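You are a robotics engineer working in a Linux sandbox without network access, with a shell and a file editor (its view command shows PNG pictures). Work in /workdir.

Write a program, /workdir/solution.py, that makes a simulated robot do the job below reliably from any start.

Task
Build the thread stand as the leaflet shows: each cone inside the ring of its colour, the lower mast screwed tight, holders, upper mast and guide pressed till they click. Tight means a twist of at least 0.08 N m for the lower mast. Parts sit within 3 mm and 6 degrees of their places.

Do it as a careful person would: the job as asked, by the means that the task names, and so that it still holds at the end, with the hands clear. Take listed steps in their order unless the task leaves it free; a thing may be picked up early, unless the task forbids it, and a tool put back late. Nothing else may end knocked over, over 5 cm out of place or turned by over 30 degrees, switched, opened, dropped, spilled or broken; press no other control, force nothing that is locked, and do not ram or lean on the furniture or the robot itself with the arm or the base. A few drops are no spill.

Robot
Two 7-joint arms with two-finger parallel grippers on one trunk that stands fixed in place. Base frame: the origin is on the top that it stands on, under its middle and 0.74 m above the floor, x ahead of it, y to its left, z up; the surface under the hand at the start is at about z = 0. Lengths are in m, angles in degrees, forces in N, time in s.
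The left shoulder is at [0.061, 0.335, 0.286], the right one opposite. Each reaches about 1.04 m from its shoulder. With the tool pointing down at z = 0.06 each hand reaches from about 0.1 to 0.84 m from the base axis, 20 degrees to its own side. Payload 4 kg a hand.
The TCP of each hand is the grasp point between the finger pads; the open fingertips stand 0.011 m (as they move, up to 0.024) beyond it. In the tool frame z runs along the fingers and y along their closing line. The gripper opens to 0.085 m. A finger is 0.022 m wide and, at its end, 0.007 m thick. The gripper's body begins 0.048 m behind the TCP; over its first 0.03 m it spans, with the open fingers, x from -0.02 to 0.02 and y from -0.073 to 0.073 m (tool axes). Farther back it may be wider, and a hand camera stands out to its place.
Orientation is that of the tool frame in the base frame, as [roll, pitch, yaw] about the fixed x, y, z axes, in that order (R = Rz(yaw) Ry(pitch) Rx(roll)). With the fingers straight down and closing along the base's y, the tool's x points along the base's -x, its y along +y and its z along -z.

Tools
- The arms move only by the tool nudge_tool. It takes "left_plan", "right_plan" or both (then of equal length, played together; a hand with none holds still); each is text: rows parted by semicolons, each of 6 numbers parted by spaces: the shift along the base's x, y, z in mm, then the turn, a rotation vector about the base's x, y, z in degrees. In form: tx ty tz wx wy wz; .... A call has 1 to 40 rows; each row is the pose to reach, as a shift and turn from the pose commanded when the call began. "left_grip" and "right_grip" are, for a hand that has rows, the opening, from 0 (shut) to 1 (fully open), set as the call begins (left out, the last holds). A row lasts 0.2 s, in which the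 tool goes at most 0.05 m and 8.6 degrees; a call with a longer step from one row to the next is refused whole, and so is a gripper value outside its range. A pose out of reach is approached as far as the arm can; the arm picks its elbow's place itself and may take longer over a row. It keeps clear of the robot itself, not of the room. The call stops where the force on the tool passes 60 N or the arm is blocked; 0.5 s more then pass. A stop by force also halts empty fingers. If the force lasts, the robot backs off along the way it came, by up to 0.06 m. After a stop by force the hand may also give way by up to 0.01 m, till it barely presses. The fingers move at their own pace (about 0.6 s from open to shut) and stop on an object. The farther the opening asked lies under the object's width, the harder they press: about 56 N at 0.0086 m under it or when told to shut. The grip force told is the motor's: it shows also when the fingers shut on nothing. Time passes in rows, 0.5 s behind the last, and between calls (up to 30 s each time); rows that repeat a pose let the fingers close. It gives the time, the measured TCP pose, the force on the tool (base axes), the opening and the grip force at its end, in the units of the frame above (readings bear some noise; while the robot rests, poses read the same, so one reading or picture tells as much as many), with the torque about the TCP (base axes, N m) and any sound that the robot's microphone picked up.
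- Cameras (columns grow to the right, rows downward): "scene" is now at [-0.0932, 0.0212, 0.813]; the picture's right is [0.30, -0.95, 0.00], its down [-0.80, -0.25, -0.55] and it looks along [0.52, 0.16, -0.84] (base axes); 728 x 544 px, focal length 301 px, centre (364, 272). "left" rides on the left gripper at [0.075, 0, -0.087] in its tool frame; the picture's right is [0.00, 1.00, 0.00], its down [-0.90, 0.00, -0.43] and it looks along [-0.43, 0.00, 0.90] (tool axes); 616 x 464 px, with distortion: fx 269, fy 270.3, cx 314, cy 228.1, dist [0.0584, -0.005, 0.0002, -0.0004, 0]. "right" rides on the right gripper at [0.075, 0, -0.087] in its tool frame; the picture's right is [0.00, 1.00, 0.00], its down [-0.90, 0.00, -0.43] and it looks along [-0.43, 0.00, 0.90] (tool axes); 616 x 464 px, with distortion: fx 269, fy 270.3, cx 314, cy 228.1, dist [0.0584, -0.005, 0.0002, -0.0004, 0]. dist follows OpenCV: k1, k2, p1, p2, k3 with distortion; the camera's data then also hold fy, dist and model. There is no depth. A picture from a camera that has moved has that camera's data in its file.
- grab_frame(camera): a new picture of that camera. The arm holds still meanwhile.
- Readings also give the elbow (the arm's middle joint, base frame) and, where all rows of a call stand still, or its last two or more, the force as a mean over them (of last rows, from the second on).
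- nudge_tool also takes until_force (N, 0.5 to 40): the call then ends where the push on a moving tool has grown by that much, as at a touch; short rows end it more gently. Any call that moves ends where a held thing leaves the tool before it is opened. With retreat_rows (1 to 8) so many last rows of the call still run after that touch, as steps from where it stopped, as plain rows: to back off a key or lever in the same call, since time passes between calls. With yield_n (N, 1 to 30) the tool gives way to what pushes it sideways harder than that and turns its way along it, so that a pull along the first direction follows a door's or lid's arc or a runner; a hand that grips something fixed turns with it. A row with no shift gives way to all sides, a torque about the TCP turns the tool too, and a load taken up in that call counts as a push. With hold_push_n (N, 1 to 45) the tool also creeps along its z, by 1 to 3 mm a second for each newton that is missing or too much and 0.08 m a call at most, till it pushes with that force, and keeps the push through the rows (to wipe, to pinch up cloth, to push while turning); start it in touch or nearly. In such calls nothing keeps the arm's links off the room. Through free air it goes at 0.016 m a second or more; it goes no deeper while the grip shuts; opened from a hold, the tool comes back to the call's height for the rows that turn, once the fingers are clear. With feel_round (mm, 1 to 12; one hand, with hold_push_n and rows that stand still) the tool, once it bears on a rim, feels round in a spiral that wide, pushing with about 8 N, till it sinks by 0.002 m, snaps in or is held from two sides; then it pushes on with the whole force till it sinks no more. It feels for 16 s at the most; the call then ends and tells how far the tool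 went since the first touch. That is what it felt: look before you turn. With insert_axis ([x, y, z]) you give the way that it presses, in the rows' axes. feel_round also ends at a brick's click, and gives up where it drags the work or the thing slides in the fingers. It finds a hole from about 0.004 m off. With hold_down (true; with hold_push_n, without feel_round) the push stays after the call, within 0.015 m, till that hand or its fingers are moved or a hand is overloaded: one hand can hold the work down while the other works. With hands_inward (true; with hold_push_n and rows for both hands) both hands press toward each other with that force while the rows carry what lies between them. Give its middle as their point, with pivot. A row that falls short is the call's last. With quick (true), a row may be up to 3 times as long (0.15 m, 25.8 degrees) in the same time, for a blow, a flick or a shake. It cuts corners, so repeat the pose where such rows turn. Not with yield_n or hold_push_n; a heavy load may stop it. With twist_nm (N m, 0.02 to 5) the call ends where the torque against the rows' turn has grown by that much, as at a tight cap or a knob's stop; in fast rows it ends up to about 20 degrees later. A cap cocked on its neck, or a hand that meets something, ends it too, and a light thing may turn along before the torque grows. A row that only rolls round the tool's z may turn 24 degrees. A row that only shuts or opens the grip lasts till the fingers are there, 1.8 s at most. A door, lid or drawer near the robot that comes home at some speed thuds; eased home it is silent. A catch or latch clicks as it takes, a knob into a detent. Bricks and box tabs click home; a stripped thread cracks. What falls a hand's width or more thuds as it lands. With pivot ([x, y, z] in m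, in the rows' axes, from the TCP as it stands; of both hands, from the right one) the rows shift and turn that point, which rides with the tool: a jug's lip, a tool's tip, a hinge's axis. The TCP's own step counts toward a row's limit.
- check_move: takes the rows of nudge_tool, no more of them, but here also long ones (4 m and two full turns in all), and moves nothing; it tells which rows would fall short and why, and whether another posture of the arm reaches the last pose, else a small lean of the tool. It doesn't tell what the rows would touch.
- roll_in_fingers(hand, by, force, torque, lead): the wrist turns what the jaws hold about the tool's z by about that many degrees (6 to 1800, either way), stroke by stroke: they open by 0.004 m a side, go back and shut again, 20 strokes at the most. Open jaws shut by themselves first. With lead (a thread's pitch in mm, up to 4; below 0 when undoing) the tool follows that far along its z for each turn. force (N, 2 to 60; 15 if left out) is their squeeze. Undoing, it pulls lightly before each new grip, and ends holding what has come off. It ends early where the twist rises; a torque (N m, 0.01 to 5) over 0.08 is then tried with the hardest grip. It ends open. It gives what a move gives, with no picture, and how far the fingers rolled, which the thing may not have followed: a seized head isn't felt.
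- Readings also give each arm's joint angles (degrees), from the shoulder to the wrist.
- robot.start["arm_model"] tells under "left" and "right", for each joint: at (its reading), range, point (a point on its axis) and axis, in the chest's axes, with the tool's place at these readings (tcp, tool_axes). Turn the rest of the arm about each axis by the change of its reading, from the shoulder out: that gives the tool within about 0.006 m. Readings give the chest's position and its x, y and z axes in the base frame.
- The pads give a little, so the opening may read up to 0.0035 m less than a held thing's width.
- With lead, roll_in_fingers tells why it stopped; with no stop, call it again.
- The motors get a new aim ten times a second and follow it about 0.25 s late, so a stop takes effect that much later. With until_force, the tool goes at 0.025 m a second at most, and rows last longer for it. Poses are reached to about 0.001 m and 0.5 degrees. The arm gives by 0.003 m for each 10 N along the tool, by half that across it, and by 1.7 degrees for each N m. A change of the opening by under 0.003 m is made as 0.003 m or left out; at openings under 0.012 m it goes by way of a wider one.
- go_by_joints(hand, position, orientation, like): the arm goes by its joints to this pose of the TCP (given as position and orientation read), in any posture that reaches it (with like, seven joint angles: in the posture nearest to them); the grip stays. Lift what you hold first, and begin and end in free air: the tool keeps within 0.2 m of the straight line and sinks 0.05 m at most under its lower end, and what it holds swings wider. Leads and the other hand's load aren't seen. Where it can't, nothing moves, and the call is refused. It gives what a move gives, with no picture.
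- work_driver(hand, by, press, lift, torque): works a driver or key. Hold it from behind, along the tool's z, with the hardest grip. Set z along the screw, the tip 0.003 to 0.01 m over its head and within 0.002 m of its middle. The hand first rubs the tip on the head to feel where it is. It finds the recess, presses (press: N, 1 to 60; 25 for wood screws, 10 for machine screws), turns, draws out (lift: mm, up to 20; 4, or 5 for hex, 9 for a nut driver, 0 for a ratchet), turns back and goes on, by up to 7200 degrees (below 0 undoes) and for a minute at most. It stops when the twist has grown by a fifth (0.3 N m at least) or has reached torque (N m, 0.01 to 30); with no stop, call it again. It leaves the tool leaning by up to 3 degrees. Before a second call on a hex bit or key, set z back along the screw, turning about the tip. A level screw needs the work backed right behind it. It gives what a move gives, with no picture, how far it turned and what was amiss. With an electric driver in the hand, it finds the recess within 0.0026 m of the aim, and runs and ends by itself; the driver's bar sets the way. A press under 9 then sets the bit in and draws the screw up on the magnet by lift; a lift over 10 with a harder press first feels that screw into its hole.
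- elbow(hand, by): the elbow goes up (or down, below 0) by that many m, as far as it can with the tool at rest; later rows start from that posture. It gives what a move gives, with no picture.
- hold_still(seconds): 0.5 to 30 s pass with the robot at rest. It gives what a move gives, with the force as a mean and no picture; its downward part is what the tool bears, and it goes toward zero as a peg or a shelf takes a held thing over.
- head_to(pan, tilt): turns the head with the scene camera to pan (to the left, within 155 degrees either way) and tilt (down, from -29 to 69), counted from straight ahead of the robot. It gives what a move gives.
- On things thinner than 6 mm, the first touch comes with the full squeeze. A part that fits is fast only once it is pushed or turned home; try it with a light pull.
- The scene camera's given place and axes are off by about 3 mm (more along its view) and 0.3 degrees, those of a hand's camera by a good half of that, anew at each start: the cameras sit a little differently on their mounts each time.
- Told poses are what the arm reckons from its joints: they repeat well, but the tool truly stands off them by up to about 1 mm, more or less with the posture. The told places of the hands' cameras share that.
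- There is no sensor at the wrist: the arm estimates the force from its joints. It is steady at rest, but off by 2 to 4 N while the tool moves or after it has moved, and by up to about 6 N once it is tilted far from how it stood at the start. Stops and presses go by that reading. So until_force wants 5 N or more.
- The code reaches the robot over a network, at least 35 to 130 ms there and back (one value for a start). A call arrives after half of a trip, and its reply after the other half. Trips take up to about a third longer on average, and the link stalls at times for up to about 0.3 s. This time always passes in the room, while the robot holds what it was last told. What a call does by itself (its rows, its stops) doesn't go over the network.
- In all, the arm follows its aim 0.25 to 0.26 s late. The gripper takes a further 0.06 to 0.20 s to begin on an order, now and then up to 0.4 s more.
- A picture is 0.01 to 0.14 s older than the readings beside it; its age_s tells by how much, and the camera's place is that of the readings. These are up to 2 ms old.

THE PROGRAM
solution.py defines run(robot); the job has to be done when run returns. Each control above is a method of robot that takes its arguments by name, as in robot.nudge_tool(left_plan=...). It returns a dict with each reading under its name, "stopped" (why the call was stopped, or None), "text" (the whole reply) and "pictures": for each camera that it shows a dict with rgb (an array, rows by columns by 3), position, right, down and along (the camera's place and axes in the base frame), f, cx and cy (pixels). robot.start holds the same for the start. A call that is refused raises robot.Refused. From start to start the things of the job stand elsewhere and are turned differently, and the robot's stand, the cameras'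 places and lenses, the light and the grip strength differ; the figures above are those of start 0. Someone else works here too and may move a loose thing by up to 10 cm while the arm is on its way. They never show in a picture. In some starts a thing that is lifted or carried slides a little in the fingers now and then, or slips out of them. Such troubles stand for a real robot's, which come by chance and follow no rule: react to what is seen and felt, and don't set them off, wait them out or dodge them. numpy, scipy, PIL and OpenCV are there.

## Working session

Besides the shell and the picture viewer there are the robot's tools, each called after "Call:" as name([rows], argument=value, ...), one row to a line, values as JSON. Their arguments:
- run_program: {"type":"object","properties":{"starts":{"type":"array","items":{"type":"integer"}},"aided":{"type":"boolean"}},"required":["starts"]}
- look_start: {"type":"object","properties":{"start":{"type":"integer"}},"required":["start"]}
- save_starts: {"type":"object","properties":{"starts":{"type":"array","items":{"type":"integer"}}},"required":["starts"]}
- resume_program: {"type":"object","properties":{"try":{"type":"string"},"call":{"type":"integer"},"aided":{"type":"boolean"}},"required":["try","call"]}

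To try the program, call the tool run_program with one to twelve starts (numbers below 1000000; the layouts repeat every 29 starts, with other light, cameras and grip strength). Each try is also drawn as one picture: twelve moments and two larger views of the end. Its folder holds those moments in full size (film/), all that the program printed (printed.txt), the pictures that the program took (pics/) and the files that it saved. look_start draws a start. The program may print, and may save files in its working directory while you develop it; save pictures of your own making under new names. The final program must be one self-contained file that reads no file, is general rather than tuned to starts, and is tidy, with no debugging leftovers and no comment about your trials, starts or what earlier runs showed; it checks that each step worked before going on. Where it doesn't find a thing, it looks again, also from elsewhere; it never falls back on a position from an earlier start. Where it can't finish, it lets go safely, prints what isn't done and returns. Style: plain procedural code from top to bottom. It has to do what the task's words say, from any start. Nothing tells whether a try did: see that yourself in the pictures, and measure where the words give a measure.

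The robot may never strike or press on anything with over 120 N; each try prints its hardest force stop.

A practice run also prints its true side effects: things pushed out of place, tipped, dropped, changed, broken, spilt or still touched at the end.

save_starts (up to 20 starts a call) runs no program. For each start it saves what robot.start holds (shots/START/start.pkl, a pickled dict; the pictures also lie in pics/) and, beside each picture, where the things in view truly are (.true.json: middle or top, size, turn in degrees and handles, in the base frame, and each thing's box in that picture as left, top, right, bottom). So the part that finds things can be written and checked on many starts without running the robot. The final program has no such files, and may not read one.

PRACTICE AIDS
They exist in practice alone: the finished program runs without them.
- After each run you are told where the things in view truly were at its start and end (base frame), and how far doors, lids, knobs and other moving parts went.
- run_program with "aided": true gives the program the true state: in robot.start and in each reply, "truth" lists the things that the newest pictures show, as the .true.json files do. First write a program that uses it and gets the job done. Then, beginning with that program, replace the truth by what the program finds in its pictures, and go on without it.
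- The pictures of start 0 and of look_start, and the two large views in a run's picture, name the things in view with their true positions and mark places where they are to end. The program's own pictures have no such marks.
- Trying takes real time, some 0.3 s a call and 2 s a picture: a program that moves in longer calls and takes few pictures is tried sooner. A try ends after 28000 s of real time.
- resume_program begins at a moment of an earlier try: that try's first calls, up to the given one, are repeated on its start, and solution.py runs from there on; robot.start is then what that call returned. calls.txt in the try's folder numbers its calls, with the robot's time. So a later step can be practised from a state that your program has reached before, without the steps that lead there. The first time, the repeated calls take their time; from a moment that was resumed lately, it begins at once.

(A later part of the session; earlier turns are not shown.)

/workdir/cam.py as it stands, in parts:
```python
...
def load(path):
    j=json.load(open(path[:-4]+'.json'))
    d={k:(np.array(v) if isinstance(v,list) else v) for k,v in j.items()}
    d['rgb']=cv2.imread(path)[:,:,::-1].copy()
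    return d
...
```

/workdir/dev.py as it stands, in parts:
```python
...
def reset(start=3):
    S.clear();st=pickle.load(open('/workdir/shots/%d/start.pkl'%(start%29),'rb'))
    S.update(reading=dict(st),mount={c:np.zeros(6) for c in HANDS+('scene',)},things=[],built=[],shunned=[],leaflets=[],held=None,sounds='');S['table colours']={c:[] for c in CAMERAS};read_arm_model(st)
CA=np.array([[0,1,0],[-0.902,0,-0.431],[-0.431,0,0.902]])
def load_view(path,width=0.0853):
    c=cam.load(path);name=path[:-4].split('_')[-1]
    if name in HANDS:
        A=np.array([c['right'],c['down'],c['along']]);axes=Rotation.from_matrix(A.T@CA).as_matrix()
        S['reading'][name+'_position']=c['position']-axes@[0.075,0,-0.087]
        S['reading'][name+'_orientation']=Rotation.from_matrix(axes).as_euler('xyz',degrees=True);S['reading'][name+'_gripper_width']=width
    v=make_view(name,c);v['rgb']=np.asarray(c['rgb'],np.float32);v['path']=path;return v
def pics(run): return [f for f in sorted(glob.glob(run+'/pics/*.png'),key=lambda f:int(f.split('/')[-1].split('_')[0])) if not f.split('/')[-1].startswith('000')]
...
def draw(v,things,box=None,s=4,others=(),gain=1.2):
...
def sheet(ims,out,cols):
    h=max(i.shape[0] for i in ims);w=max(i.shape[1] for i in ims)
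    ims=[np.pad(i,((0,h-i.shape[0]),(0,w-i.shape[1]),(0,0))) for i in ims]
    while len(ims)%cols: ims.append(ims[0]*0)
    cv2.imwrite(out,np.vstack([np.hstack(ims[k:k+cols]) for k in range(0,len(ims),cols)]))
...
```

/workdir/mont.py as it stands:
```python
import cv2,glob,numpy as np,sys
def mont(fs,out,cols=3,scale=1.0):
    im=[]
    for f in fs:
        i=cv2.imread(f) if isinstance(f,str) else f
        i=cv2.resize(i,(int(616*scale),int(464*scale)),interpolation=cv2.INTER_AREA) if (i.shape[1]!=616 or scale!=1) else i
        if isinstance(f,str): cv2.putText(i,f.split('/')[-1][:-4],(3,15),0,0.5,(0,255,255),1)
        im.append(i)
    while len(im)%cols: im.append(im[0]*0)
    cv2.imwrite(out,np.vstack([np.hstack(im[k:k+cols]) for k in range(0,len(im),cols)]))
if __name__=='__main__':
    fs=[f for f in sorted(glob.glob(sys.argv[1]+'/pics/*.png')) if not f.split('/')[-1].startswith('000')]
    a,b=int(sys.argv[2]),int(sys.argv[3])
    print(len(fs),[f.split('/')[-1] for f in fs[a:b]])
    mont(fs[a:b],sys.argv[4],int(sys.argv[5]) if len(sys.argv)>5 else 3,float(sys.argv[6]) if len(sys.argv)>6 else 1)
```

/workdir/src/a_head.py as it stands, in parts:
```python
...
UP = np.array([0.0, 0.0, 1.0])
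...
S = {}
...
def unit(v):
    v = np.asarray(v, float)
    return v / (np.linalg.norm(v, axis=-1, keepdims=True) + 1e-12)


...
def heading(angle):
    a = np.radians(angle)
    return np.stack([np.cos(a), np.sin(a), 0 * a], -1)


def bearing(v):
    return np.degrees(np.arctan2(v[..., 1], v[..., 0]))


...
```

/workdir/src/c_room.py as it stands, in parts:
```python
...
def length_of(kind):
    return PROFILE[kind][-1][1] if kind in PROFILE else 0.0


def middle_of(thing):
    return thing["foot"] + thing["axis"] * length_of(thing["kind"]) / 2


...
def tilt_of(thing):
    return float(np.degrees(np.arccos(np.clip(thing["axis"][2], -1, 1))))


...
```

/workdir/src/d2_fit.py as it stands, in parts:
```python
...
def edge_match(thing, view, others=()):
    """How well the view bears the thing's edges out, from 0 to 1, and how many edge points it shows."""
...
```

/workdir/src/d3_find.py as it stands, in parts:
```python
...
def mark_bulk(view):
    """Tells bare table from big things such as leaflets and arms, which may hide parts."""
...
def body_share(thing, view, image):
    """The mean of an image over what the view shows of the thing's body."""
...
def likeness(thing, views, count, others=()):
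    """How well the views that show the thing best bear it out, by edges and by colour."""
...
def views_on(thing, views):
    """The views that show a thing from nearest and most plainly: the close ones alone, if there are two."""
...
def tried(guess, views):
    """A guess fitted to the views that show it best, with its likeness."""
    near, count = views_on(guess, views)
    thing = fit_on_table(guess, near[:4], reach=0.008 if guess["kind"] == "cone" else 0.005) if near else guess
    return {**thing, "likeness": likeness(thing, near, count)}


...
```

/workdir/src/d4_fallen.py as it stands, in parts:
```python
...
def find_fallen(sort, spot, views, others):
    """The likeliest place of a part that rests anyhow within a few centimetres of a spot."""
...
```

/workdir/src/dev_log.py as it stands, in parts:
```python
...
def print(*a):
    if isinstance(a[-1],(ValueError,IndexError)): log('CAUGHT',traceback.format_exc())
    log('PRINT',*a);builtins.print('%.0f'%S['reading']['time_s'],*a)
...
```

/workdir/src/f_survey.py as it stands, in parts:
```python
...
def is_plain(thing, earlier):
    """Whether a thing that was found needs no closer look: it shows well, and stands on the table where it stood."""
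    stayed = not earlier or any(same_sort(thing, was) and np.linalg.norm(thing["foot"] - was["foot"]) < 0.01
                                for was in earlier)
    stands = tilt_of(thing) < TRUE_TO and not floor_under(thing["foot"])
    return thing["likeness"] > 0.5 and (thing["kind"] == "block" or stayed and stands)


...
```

```bash
cd /workdir; cat src/e_grasp.py
```

```text
# ---------------------------------------------------------------- choosing grips

# Height on the part where the pads' middle line meets its axis, that point's distance from
# the fingertips, and the part's width there.
GRIP = {"cup": (0.0075, 0.0055, 0.057), "holder": (0.026, 0.010, 0.036), "cone": (0.078, 0.008, 0.039),
        "lower": (0.072, 0.012, 0.015), "upper": (0.062, 0.012, 0.015), "guide": (0.019, 0.007, 0.025)}
# The upper mast is pressed a second time by its peg, so that the fingertips come to bear on its shoulder.
PEG_GRIP = (0.082, 0.0045, 0.008)
# For a part that lies: the usual height and others for a tight spot, and the distance from the fingertips.
LYING_GRIP = {"lower": ((0.050, 0.034, 0.064, 0.076), 0.010), "upper": ((0.040, 0.024, 0.054, 0.066), 0.009),
              "cone": ((0.050, 0.034, 0.064, 0.078), 0.012), "holder": ((0.020, 0.030, 0.012), 0.010)}
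LYING_SLOPE = {"lower": 0.047, "upper": 0.0, "cone": 0.09, "holder": 0.14, "cup": -0.36}
FIT_LEANS = (0, -5, 5, -9, 9)
MOVE_LEANS = (0, -10, 10, -20, 20, -30, 30, -40, 40)
RAISE_LEANS = (-45, 45, -35, 35, -55, 55, -27, 27)
TILTS = (0, 8, -8, 15, -15)
# How much wider than a part the jaws open, and the room to spare that is plenty.
PLAY, ENOUGH = 0.013, 0.006


def upright(thing):
    return thing["axis"][2] > 0.9


def lies(thing):
    return not upright(thing) and thing["kind"] in LYING_GRIP


def grip_of(thing, height=None):
    """The height of the grip on a thing, its distance from the fingertips, and the thing's width there."""
    if thing["kind"] == "upper" and thing.get("threaded"):
        return PEG_GRIP
    if not lies(thing):
        return GRIP[thing["kind"]]
    heights, depth = LYING_GRIP[thing["kind"]]
    height = heights[0] if height is None else height
    return height, depth, 2 * radius_at(thing["kind"], height - 0.008)


def pad_reach(thing, lean):
    """How far beyond the TCP the part's axis is to pass the pads."""
    _, depth, width = grip_of(thing)
    return fingertip(width) - depth - 0.006 * abs(np.sin(np.radians(lean)))


def gripped_at(thing, p, axes):
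    """The height on a thing at which the pads of a tool at p meet it."""
    lean = np.degrees(np.arctan2(-axes[2, 0], -axes[2, 2]))
    return (p + pad_reach(thing, lean) * axes[:, 2] - thing["foot"]) @ thing["axis"]


def pad_drop(q, width, up=UP):
    """How far under the TCP the lowest corner of the pads is as they open from this width."""
    return abs(up @ frame(q)) @ [0.011, (width + PLAY) / 2 + 0.005, fingertip(width)]


def grip_poses(thing, yaws, lean, height=None, tilt=0.0):
    """Poses that take the thing between the pads, with the fingertips off the floor and off a guide's arms."""
    height, _, width = grip_of(thing, height)
    point, q = thing["foot"] + height * thing["axis"], np.zeros((len(yaws), 6))
    q[:, 3], q[:, 4], q[:, 5] = yaws, lean, tilt
    q[:, :3] = point - pad_reach(thing, lean) * frame(q)[..., 2]
    floors = [(UP, floor_under(point) + 0.0018)]
    if thing["kind"] == "guide":
        floors.append((thing["axis"], thing["foot"] @ thing["axis"] + 0.010))
    for up, level in floors:
        q[:, :3] += np.maximum(level + pad_drop(q, width, up) - q[:, :3] @ up, 0)[:, None] * up
    return q


def grip_yaws(thing):
    """The hand's yaws for a grip, in groups that each hold the thing alike."""
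    if TRUE_TO < tilt_of(thing) < 180 - 2 * TRUE_TO:
        return [bearing(thing["axis"]) + np.array([turn]) for turn in (0, 180)]
    if thing["kind"] == "guide":
        return [thing["yaw"] + turn + np.arange(0, 360, 120) for turn in (0, 60, 30, 90)]
    if thing["kind"] == "holder":
        return [thing["yaw"] + np.arange(0, 360, 60)]
    return [np.arange(0, 360, 10)]


def in_hand(thing, p, axes):
    """The thing's place in the frame of a tool at p."""
    return {"kind": thing["kind"], "foot": axes.T @ (thing["foot"] - p) * [1, 0, 1],
            "axis": unit(axes.T @ thing["axis"] * [1, 0, 1]),
            "mark": axes.T @ axes_of(thing)[:, 0], "width": grip_of(thing, gripped_at(thing, p, axes))[2]}


def load_balls(held):
    """A held thing as balls in the tool frame."""
    kind, balls = held["kind"], []
    side = np.cross(held["axis"], held["mark"])
    if kind == "cup":
        balls = [(*(held["foot"] + 0.006 * held["axis"] + 0.022 * (np.cos(a) * held["mark"] + np.sin(a) * side)), 0.007)
                 for a in np.radians(np.arange(0, 360, 30))]
    else:
        for height in np.arange(0.004, length_of(kind), 0.012):
            radius = radius_at(kind, height)
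            balls.append((*(held["foot"] + max(height, 0.7 * radius) * held["axis"]), radius))
    if kind == "guide":
        hub = held["foot"] + ARM_HEIGHT * held["axis"]
        balls += [(*(hub + r * (np.cos(a) * held["mark"] + np.sin(a) * side)), 0.007)
                  for a in np.radians([0, 120, 240]) for r in (0.03, 0.045, 0.06)]
    return np.array([(*ball, 0.002) for ball in balls])


def set_poses(held, goal, yaws=None):
    """Poses that bring the held thing to the goal; the hand's yaw is free where the thing's is."""
    slope = np.degrees(np.arctan2(-held["axis"][0], -held["axis"][2]))
    if upright(goal):
        lean = slope
        if goal["kind"] == "guide" and "entry" in goal:
            yaws = goal["yaw"] - bearing(frame([0, 0, 0, 0, lean, 0]) @ held["mark"]) + np.arange(0, 360, 120)
        elif yaws is None:
            yaws = np.arange(0, 360, 10)
    else:
        tilt = np.degrees(np.arccos(goal["axis"][2]))
        lean = min(slope + tilt, slope - tilt, key=lambda a: abs(wrap(a)))
        yaws = [bearing(goal["axis"]) - bearing(frame([0, 0, 0, 0, lean, 0]) @ held["axis"])]
    q = np.zeros((len(yaws), 6))
    q[:, 3], q[:, 4] = yaws, wrap(lean)
    q[:, :3] = goal["foot"] - frame(q) @ held["foot"]
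    return q


def way_out(q, thing):
    """Poses from a grip on a thing out into free air; one that rests on or against others is lifted well up."""
    return way_up(q, 0.06 if thing.get("askew") or floor_under(middle_of(thing)) else 0.02, 0.045)


def way_up(q, lift, back):
    """Poses that lead up, then back along the fingers."""
    way = np.stack([raised(q, h) for h in (0, lift / 2, lift, lift, lift)])
    way[3, ..., :3] -= back / 2 * frame(q)[..., 2]
    way[4, ..., :3] -= back * frame(q)[..., 2]
    return way


def way_off(q, goal):
    """Poses from the goal up to where the thing is clear of its seat, or the hand of the thing."""
    return way_up(q, goal["entry"] + 0.02, 0.0) if "entry" in goal else way_up(q, 0.03, 0.04)


def rated(hand, way, width, skip, load):
    """The poses that begin these ways, the best first, and what each is worth."""
    room = np.minimum(0.002 * roll_spare(hand, way).min(0), 0.002 * posture(hand, way)[3].min(0))
    least = -0.001 if S["held"] else 0.0
    for part, opened, carried in ((way, width + PLAY, None), (way[2:], width, load), (way[:1], width, None)):
        good = room > least
        if good.any():
            room[good] = np.minimum(room[good], slack(hand, part[:, good], opened, skip, carried).min(0))
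    for shunned_hand, q in S["shunned"]:
        near = (np.linalg.norm(way[0, :, :3] - q[:3], axis=1) < 0.012) & (abs(wrap(way[0, :, 3] - q[3])) < 8)
        room[near & (shunned_hand == hand) & (abs(way[0, :, 4:] - q[4:]).max(1) < 4)] = -1
    worth = np.minimum(room, ENOUGH) + 0.05 * np.minimum(room, 0.03) - 4e-6 * abs(posture(hand, way[0])[2])
    order = [k for k in np.argsort(-worth) if room[k] > least]
    return way[0][order], worth[order]


def pads_sit_well(held):
    """Whether the shut pads reach past a lying thing's axis, and meet it nowhere wider than the grip."""
    width, kind = held["width"], held["kind"]
    pads = hand_balls(width)[:16]
    heights = (pads[:, :3] - held["foot"]) @ held["axis"]
    out = np.linalg.norm(pads[:, :3] - held["foot"] - heights[:, None] * held["axis"], axis=1) - pads[:, 3]
    x, _, z = (held["foot"] + np.arange(0, length_of(kind), 0.001)[:, None] * held["axis"]).T
    between = (abs(x) < 0.011) & (z < fingertip(width) - 0.001)
    return between.sum() >= 3 and (out - radius_at(kind, heights - 0.003)).min() > -0.0025


def grips(thing, leans, skip, varied=False):
    """The ways of holding a thing that leave room: (hand, held, poses, worth)."""
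    usual, found = grip_of(thing)[0], []
    variants = list(itertools.product(TILTS, LYING_GRIP[thing["kind"]][0])) if varied and lies(thing) else [(0, usual)]
    for hand, lean, yaws in itertools.product(HANDS, leans, grip_yaws(thing)):
        options = []
        for tilt, height in variants:
            q = grip_poses(thing, yaws, lean, height, tilt)
            held = in_hand(thing, q[0, :3], frame(q[0]))
            arms_in_the_way = thing["kind"] == "guide" and held["axis"][2] > -0.75
            if arms_in_the_way or (tilt or height != usual) and not pads_sit_well(held):
                continue
            poses, worth = rated(hand, way_out(q, thing), held["width"], skip, load_balls(held))
            if len(poses):
                options.append((hand, held, poses, worth[0] - 6e-5 * abs(tilt) - 0.01 * abs(height - usual)))
                if worth[0] > ENOUGH - 0.001:
                    break
        found += sorted(options, key=lambda option: -option[3])[:1]
    return sorted(found, key=lambda option: -option[3])


def placings(hand, held, goal, skip):
    """The poses that bring the held thing to the goal and leave room, the best first, and what each is worth."""
    q = set_poses(held, goal)
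    steepest, lowest = (71, -0.004) if S["held"] else (66, -0.001)
    if abs(q[0, 4]) > steepest or q[0, 2] - pad_drop(q[0], held["width"]) < lowest:
        return [], []
    return rated(hand, way_off(q, goal), held["width"], [*skip, *goal.get("on", [])], load_balls(held))


def best_move(options, goal, skip):
    """The best of these grips for taking the thing to the goal: (worth, hand, poses, goal), or None."""
    best = None
    for hand, held, poses, worth in options:
        lean_cost = (4e-4 if "entry" in goal else 1e-5) * abs(poses[0, 4])
        if best and worth - lean_cost < best[0] + 0.0003:
            continue
        worths = placings(hand, held, goal, skip)[1]
        if len(worths) and (not best or min(worth, worths[0]) - lean_cost > best[0]):
            best = (min(worth, worths[0]) - lean_cost, hand, poses, goal)
    return best


def free_spots(thing, margin):
    """Places on the bare table with room round them, the roomiest and handiest first."""
    x, y = np.meshgrid(np.arange(0.12, 0.66, 0.01), np.arange(-0.62, 0.62, 0.01))
    points = np.column_stack([x.ravel(), y.ravel(), 0.006 + 0 * x.ravel()])
    rods = [rod for other in S["things"] if other is not thing for rod in rods_of(other)]
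    rods += fixed_rods()
    room = np.minimum(rod_gap(points, rods, 0.15), ground_gap(points))
    tall = np.minimum(rod_gap(points + 0.1 * UP, rods, 0.15), map_gap(points + 0.12 * UP))
    reach = np.min([abs(np.hypot(*(points - S["arm"][hand]["shoulder"])[:, :2].T) - 0.42) for hand in HANDS], 0)
    worth = np.minimum(room, 0.06) + 0.5 * np.minimum(tall, 0.14) - 0.15 * reach
    outside = beyond_table(points)
    worth -= 0.05 * np.linalg.norm(points - S["base"]["foot"], axis=1) + 0.3 * np.maximum(outside + 0.02, 0)
    worth[(room < margin) | (outside > 0.04)] = -1
    spots = []
    while worth.max() > -1 and len(spots) < 16:
        spots.append(points[worth.argmax()] * [1, 1, 0])
        worth[np.linalg.norm(points - spots[-1], axis=1) < 0.06] = -1
    return spots


def stood_up(thing, foot):
    return {**thing, "foot": foot, "axis": UP, "askew": False}


def laid_down(thing, middle, direction):
    """The thing as it would lie on the table; a cup, as it must be let go to fall onto its foot."""
    kind = thing["kind"]
    axis = unit(heading(direction) - LYING_SLOPE[kind] * UP)
    foot = (middle - 0.5 * length_of(kind) * axis) * [1, 1, 0] + radius_at(kind, 0.004) * UP
    return {**thing, "foot": foot, "axis": axis, "yaw": direction + 90.0, "askew": False}


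def room_for(thing):
    return 0.075 if thing["kind"] == "guide" else radius_at(thing["kind"], 0.004) + 0.015


def direct_move(thing, seat, skip=None):
    """The best move of a standing thing straight to its seat, or None."""
    skip, leans = skip or itself(thing), FIT_LEANS[:1] if thing["kind"] == "lower" else FIT_LEANS
    return best_move(grips(thing, leans, skip), seat, skip) if tilt_of(thing) < TRUE_TO else None


def lying_places(thing):
    """Ways in which the thing could lie on the table with room round it."""
    rods = [rod for other in S["things"] if other is not thing for rod in rods_of(other)]
    for spot, direction in itertools.product(free_spots(thing, 0.03), range(0, 360, 30)):
        lying = laid_down(thing, spot, direction)
        spine = lying["foot"] + np.linspace(0, length_of(thing["kind"]), 6)[:, None] * lying["axis"]
        if min(rod_gap(spine, rods).min(), ground_gap(spine).min()) > radius_at(thing["kind"], 0.004) + 0.012:
            yield lying


def next_move(thing, seat):
    """The next move on a thing's way to its seat: straight there, or first to a better place on the table."""
    skip, choices = itself(thing), []

    def offer(move, *later):
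        if move:
            choices.append((min(move[0], *later), *move[1:]))
        return bool(move) and choices[-1][0] > 0.004

    leans = MOVE_LEANS + RAISE_LEANS if thing.get("askew") else MOVE_LEANS if upright(thing) else RAISE_LEANS
    first_grips = grips(thing, leans, skip, varied=True)
    direct, stands = direct_move(thing, seat), []
    done = offer(direct, 1)
    for spot in [] if done else free_spots(thing, room_for(thing)):
        stand = stood_up(thing, spot)
        onward = direct_move(stand, seat, skip)
        if onward and (not direct or onward[0] > direct[0] + 0.0015):
            stands.append((stand, onward[0]))
            done = offer(best_move(first_grips, stand, skip), onward[0])
            if done:
                break
    if done or upright(thing) or thing["kind"] not in LYING_SLOPE:
        first_grips = []
    elif not thing.get("askew"):
        first_grips = grips(thing, MOVE_LEANS, skip, varied=True)
    for lying in lying_places(thing) if first_grips else []:
        second_grips = grips(lying, RAISE_LEANS[:4], skip)
        move = second_grips and best_move(first_grips, lying, skip)
        for stand, worth in stands[:4] if move else []:
            onward = best_move(second_grips, stand, skip)
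            if onward and (offer(move, onward[0], worth) or choices[-1][0] > first_grips[0][3] - 0.001):
                return max(choices, key=lambda choice: choice[0])
    return max(choices, key=lambda choice: choice[0], default=None)


def clearing_move(thing):
    """A move that takes a loose part out of the way of a good grip on this thing: (part, move), or None."""
    loose = [other for other in S["things"] if other is not thing and other["kind"] in GRIP and "entry" not in other
             and upright(other)]
    plans = []
    for hand, held, poses, worth in grips(thing, MOVE_LEANS, [thing] + loose, varied=True):
        way, hindering = way_out(poses[0], thing), []
        for part in loose:
            skip = [thing] + [other for other in loose if other is not part]
            if slack(hand, way, held["width"] + PLAY, skip).min() < min(worth, 0.005) - 0.001:
                hindering.append(part)
        if hindering:
            plans.append((min(worth, ENOUGH) - 0.001 * len(hindering) - 0.0005 * (hindering[0]["kind"] == "upper"),
                          hindering[0]))
    for worth, part in sorted(plans, key=lambda plan: -plan[0])[:6]:
        options = grips(part, MOVE_LEANS, [part])
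        spots = [spot for spot in free_spots(part, room_for(part)) if np.linalg.norm(spot - middle_of(thing)) > 0.16]
        for spot in spots if options else []:
            stand = stood_up(part, spot)
            move = best_move(options, stand, [part])
            if move and move[0] > 0.002 and grips(stand, FIT_LEANS[:1], [part]):
                return part, (min(worth, move[0]), *move[1:])
    return None
```

```bash
cd /workdir; python3 - <<'E'
import json,glob
for s in range(29):
    d={}
    for f in glob.glob('shots/%d/pics/*.true.json'%s):
        j=json.load(open(f))
        j=j if isinstance(j,list) else j.get('things',j)
        for x in j:
            if isinstance(x,dict) and x.get('name') in('lower mast','upper mast','peg block'): d[x['name']]=x
    print(s,[(n[:3],x.get('centre'),x.get('tilt'),x.get('yaw')) for n,x in sorted(d.items())])
E
cat runs/032_start2927/calls.txt | cut -c1-150 | sed -n '60,110p'; ls runs/*start20 runs/*start3 runs/*start49 runs/*start27 2>/dev/null | head -50
```

```text
0 [('low', [0.482, -0.018, 0.01], 93, 29.0), ('peg', [0.2, 0.019, 0.011], 0, 180.0), ('upp', [0.172, 0.019, 0.055], 0, 180.0)]
1 [('low', [0.401, -0.033, 0.01], 93, 47.0), ('peg', [0.213, 0.063, 0.011], 0, -174.0), ('upp', [0.185, 0.061, 0.055], 0, -174.0)]
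2 [('low', [0.141, -0.004, 0.01], 93, 138.0), ('peg', [0.364, 0.034, 0.011], 0, -116.0), ('upp', [0.352, 0.009, 0.055], 0, -116.0)]
3 [('low', [0.385, -0.358, 0.016], 84, -102.0), ('peg', [0.332, -0.318, 0.011], 0, -80.0), ('upp', [0.336, -0.346, 0.055], 0, -80.0)]
4 [('low', [0.147, -0.378, 0.01], 93, 170.0), ('peg', [0.375, -0.339, 0.011], 0, -69.0), ('upp', [0.385, -0.365, 0.055], 0, -69.0)]
5 [('low', [0.402, 0.06, 0.01], 93, -56.0), ('peg', [0.318, 0.042, 0.011], 0, -129.0), ('upp', [0.3, 0.02, 0.055], 0, -129.0)]
6 [('low', [0.419, -0.349, 0.01], 93, -42.0), ('peg', [0.385, -0.292, 0.011], 0, -91.0), ('upp', [0.384, -0.32, 0.055], 0, -91.0)]
7 [('low', [0.467, 0.133, 0.01], 93, -9.0), ('peg', [0.391, -0.222, 0.011], 0, -80.0), ('upp', [0.396, -0.249, 0.055], 0, -80.0)]
8 [('low', [0.318, 0.127, 0.01], 94, -35.0), ('peg', [0.341, 0.039, 0.011], 0, -128.0), ('upp', [0.324, 0.017, 0.055], 0, -129.0)]
9 [('low', [0.335, 0.021, 0.01], 93, 25.0), ('peg', [0.222, 0.016, 0.011], 0, 157.0), ('upp', [0.196, 0.027, 0.055], 0, 157.0)]
10 [('low', [0.19, -0.447, 0.01], 93, 156.0), ('peg', [0.421, -0.329, 0.011], 0, -84.0), ('upp', [0.424, -0.357, 0.055], 0, -84.0)]
11 [('low', [0.497, -0.393, 0.01], 93, 145.0), ('peg', [0.396, -0.378, 0.011], 0, -74.0), ('upp', [0.404, -0.405, 0.055], 0, -74.0)]
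12 [('low', [0.172, 0.206, 0.01], 93, 66.0), ('peg', [0.343, 0.034, 0.011], 0, -127.0), ('upp', [0.326, 0.012, 0.055], 0, -127.0)]
13 [('low', [0.078, -0.237, 0.01], 93, 114.0), ('peg', [0.412, -0.108, 0.011], 0, -104.0), ('upp', [0.405, -0.135, 0.055], 0, -104.0)]
14 [('low', [0.445, -0.145, 0.01], 93, -85.0), ('peg', [0.394, -0.264, 0.011], 0, -88.0), ('upp', [0.395, -0.292, 0.055], 0, -88.0)]
15 [('low', [0.433, 0.102, 0.01], 93, 130.0), ('peg', [0.334, 0.059, 0.011], 0, -135.0), ('upp', [0.314, 0.039, 0.055], 0, -135.0)]
16 [('low', [0.225, -0.301, 0.01], 93, 132.0), ('peg', [0.328, -0.367, 0.011], 0, -96.0), ('upp', [0.325, -0.395, 0.055], 0, -96.0)]
17 [('low', [0.371, -0.321, 0.01], 93, -165.0), ('peg', [0.384, -0.112, 0.011], 0, -102.0), ('upp', [0.378, -0.139, 0.055], 0, -102.0)]
18 [('low', [0.227, -0.25, 0.01], 93, 111.0), ('peg', [0.255, -0.142, 0.011], 0, -99.0), ('upp', [0.251, -0.17, 0.055], 0, -99.0)]
19 [('low', [0.274, 0.242, 0.01], 93, 43.0), ('peg', [0.161, 0.014, 0.011], 0, -162.0), ('upp', [0.134, 0.005, 0.055], 0, -162.0)]
20 [('low', [0.209, 0.166, 0.017], 84, -157.0), ('peg', [0.195, 0.116, 0.011], 0, -164.0), ('upp', [0.168, 0.109, 0.055], 0, -164.0)]
21 [('low', [0.567, 0.05, 0.01], 93, 22.0), ('peg', [0.222, 0.03, 0.011], 0, 176.0), ('upp', [0.194, 0.031, 0.055], 0, 176.0)]
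22 [('low', [0.338, 0.066, 0.01], 93, -71.0), ('peg', [0.214, 0.075, 0.011], 0, -159.0), ('upp', [0.188, 0.065, 0.055], 0, -159.0)]
23 [('low', [0.143, -0.224, 0.01], 93, -161.0), ('peg', [0.39, -0.268, 0.011], 0, -68.0), ('upp', [0.401, -0.294, 0.055], 0, -68.0)]
24 [('low', [0.404, 0.209, 0.01], 93, 131.0), ('peg', [0.344, 0.222, 0.011], 0, -92.0), ('upp', [0.343, 0.194, 0.055], 0, -92.0)]
25 [('low', [0.253, -0.089, 0.01], 93, 86.0), ('peg', [0.278, 0.1, 0.011], 0, -114.0), ('upp', [0.267, 0.074, 0.055], 0, -114.0)]
26 [('low', [0.296, -0.002, 0.01], 93, 38.0), ('peg', [0.16, 0.013, 0.011], 0, -173.0), ('upp', [0.132, 0.009, 0.055], 0, -173.0)]
27 [('low', [0.375, -0.371, 0.018], 83, -155.0), ('peg', [0.348, -0.313, 0.011], 0, -75.0), ('upp', [0.355, -0.34, 0.055], 0, -75.0)]
28 [('low', [0.427, -0.011, 0.01], 93, 60.0), ('peg', [0.39, -0.326, 0.011], 0, -76.0), ('upp', [0.397, -0.354, 0.055], 0, -76.0)]
60 121.1 s check_move
61 125.1 s nudge_tool
62 125.3 s grab_frame
63 125.5 s check_move
64 127.7 s nudge_tool
65 136.5 s go_by_joints
66 140.9 s go_by_joints
67 141.1 s check_move
68 143.9 s nudge_tool
69 144.0 s grab_frame
70 144.2 s check_move
71 147.2 s nudge_tool
72 147.3 s grab_frame
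73 147.5 s check_move
74 150.4 s nudge_tool
75 150.5 s grab_frame
76 175.8 s check_move
77 178.6 s nudge_tool
78 178.8 s grab_frame
79 179.0 s grab_frame
80 180.9 s nudge_tool
81 181.0 s grab_frame
82 183.2 s nudge_tool
83 185.0 s nudge_tool
84 186.8 s nudge_tool
85 187.0 s grab_frame
86 187.3 s check_move
87 190.4 s nudge_tool
88 190.5 s grab_frame
89 192.7 s nudge_tool
90 195.2 s nudge_tool
91 196.8 s nudge_tool
92 198.8 s nudge_tool
93 199.0 s grab_frame
94 207.8 s check_move
95 209.6 s nudge_tool
96 218.3 s go_by_joints
97 226.0 s go_by_joints
98 226.2 s check_move
99 230.3 s nudge_tool
100 230.5 s grab_frame
101 230.7 s grab_frame
102 232.7 s nudge_tool
103 232.9 s grab_frame
104 235.2 s nudge_tool
105 235.3 s check_move
106 237.8 s nudge_tool
107 246.8 s go_by_joints
108 246.9 s grab_frame
109 255.1 s go_by_joints
110 255.2 s check_move
runs/004_start3:
calls.txt
film.png
printed.txt
solution.py

runs/005_start3:
calls.txt
film.png
printed.txt
solution.py

runs/006_start3:
calls.txt
film.png
printed.txt
solution.py

runs/007_start3:
calls.txt
film.png
printed.txt
solution.py

runs/008_start3:
calls.txt
film.png
printed.txt
solution.py

runs/011_start20:
calls.txt
film.png
printed.txt
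solution.py
truth.json

runs/011_start27:
calls.txt
film.png
printed.txt
solution.py
truth.json

runs/012_start3:
calls.txt
film.png
printed.txt
solution.py
```

```bash
cd /workdir; cat t_route.py | head -30; cat > t_lean.py <<'E'
from dev import *
run='runs/033_start2927'
reset(27);w=pickle.load(open(run+'/world1.pkl','rb'));S.update(mount=w['mount'],things=w['things'],leaflets=w['leaflets']);S['base']=S['things'][0]
P=pics(run);print([p.split('/')[-1] for p in P[:24]])
V=[load_view(p) for p in P[:15]]
for v in V:
    if 'bare' not in v: mark_bulk(v)
low=[t for t in S['things'] if t['kind']=='lower'][0];print(low)
blk=[t for t in S['things'] if t['kind']=='block'][0];print(blk)
near,count=views_on(low,V);print([v['path'][-14:] for v in near],count)
others=[t for t in S['things'] if t is not low]
f=find_fallen({'kind':'lower'},middle_of(low),near[:4],others)
print(f,middle_of(f),tilt_of(f))
g=tried(f,V);print(middle_of(g),tilt_of(g),g['likeness'])
ax=unit(heading(bearing(low['axis']))*np.sin(np.radians(83))+UP*np.cos(np.radians(83)))
t={**low,'axis':ax,'foot':np.array([.375,-.371,.018])-ax*length_of('lower')/2,'askew':True}
print('true',likeness(t,near,count));t2=tried(t,V);print(middle_of(t2),tilt_of(t2),t2['likeness'])
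for th in (low,f,t2): print([round(edge_match(th,v)[0],2) for v in near],[round(body_share(th,v,v['class']['grey']),2) for v in near])
sheet([draw(v,[th],s=3) for th in (low,f,t2) for v in near[:4]],'tmp/a.png',4)
E
python3 t_lean.py
```

```text
from dev import *
def put(hand,q):
    S['reading'][hand+'_position']=q[:3];S['reading'][hand+'_orientation']=Rotation.from_matrix(frame(q)).as_euler('xyz',degrees=True)
    e,w,r,sp=posture(hand,q);S['reading'][hand+'_elbow']=e;S['reading'][hand+'_joint angles']=[0]*6+[r*S['arm'][hand]['roll sign']]
def load(run,w,start):
    reset(start);W=pickle.load(open(f'runs/{run}/world{w}.pkl','rb'));W['room']=W['room'].astype(np.float32);S.update(W);S['base']=S['things'][0];S['stood']=[t['foot'] for t in S['things']+S['leaflets']]
    for h in HANDS: put(h,parking_pose(h))
def case(run,w,start,hi,goalxy,lying):
    load(run,w,start);H=pickle.load(open(f'runs/{run}/holds.pkl','rb'))[hi];held=H['held'];hand=held['hand']
    thing=[t for t in S['things'] if t['kind']==held['kind']][0];held['thing']=thing
    p,axes=H['tool'];S['reading'][hand+'_position']=p;S['reading'][hand+'_orientation']=Rotation.from_matrix(axes).as_euler('xyz',degrees=True);put(hand,pose_of(hand))
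    return hand,held,thing
if __name__=='__main__':
    for run,w,start,hi,xy,lying in [('014_start0',1,0,0,(0.431,0.400),1),('016_start8',2,8,0,(0.44,0.53),0)]:
        hand,held,thing=case(run,w,start,hi,xy,lying)
        here=pose_of(hand);L=load_balls(held)
        print(run,hand,here,'roll',posture(hand,here)[2:],'slack',slack(hand,here,0.015,[thing],L,True))
        goals=[l for l in lying_places(thing) if np.linalg.norm(l['foot'][:2]-xy)<0.002] if lying else [{**thing,'foot':np.r_[xy,0],'axis':UP}]
        for goal in goals:
            poses=placings(hand,held,goal,[thing])[0]
            for q in poses[:2]:
                g=way_off(q,goal)[-1];print(' goal',g,posture(hand,g)[2:],slack(hand,g,0.015,[thing],L,True))
                res=[(path_slack(hand,pts,0.015,[thing],L),pts) for pts in routes(hand,here,g)]
                best=max(res,key=lambda r:r[0]);print('  best',best[0],len(res),sum(r[0]==-1 for r in res))
                path=subdivide(best[1],0.02,10);room=slack(hand,path,0.015,[thing],L,True);print((room*1000).round());print(posture(hand,path)[3].round())
['009_scene.png', '014_left.png', '019_left.png', '028_right.png', '032_right.png', '035_right.png', '043_right.png', '047_right.png', '050_right.png', '054_right.png', '063_left.png', '068_left.png', '077_right.png', '081_right.png', '084_right.png', '088_right.png', '089_scene.png', '091_right.png', '095_right.png', '099_right.png', '104_right.png', '114_left.png', '115_scene.png', '117_left.png']
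{'kind': 'lower', 'foot': array([ 0.3826, -0.4234,  0.0117]), 'axis': array([-0.1463,  0.9881, -0.0469]), 'yaw': -171.57541146568124, 'askew': False, 'likeness': 0.43244782667505677}
{'kind': 'block', 'foot': array([ 0.348 , -0.3141, -0.    ]), 'axis': array([0., 0., 1.]), 'yaw': 104.2443826441661, 'likeness': 0.5880191879107577}
['s/068_left.png', '/077_right.png', '/084_right.png', '/081_right.png'] 2
{'kind': 'lower', 'foot': array([ 0.3819, -0.4236,  0.0099]), 'axis': array([-0.1319,  0.9897, -0.0549]), 'yaw': 0.06208345439107522, 'likeness': 0.4139031431396534, 'askew': True} [ 0.3754 -0.3747  0.0072] 93.1461568860767
[ 0.3767 -0.3744  0.0079] 92.97578210736903 0.4415050051588728
true 0.2997121401590394
[ 0.3764 -0.3728  0.0173] 82.80889800676327 0.40257235380823775
[0.27, 0.44, 0.43, 0.36] [0.78, 0.77, 0.95, 0.98]
[0.34, 0.51, 0.37, 0.35] [0.77, 0.77, 0.9, 0.97]
[0.15, 0.33, 0.42, 0.38] [0.92, 0.96, 0.93, 0.95]
```

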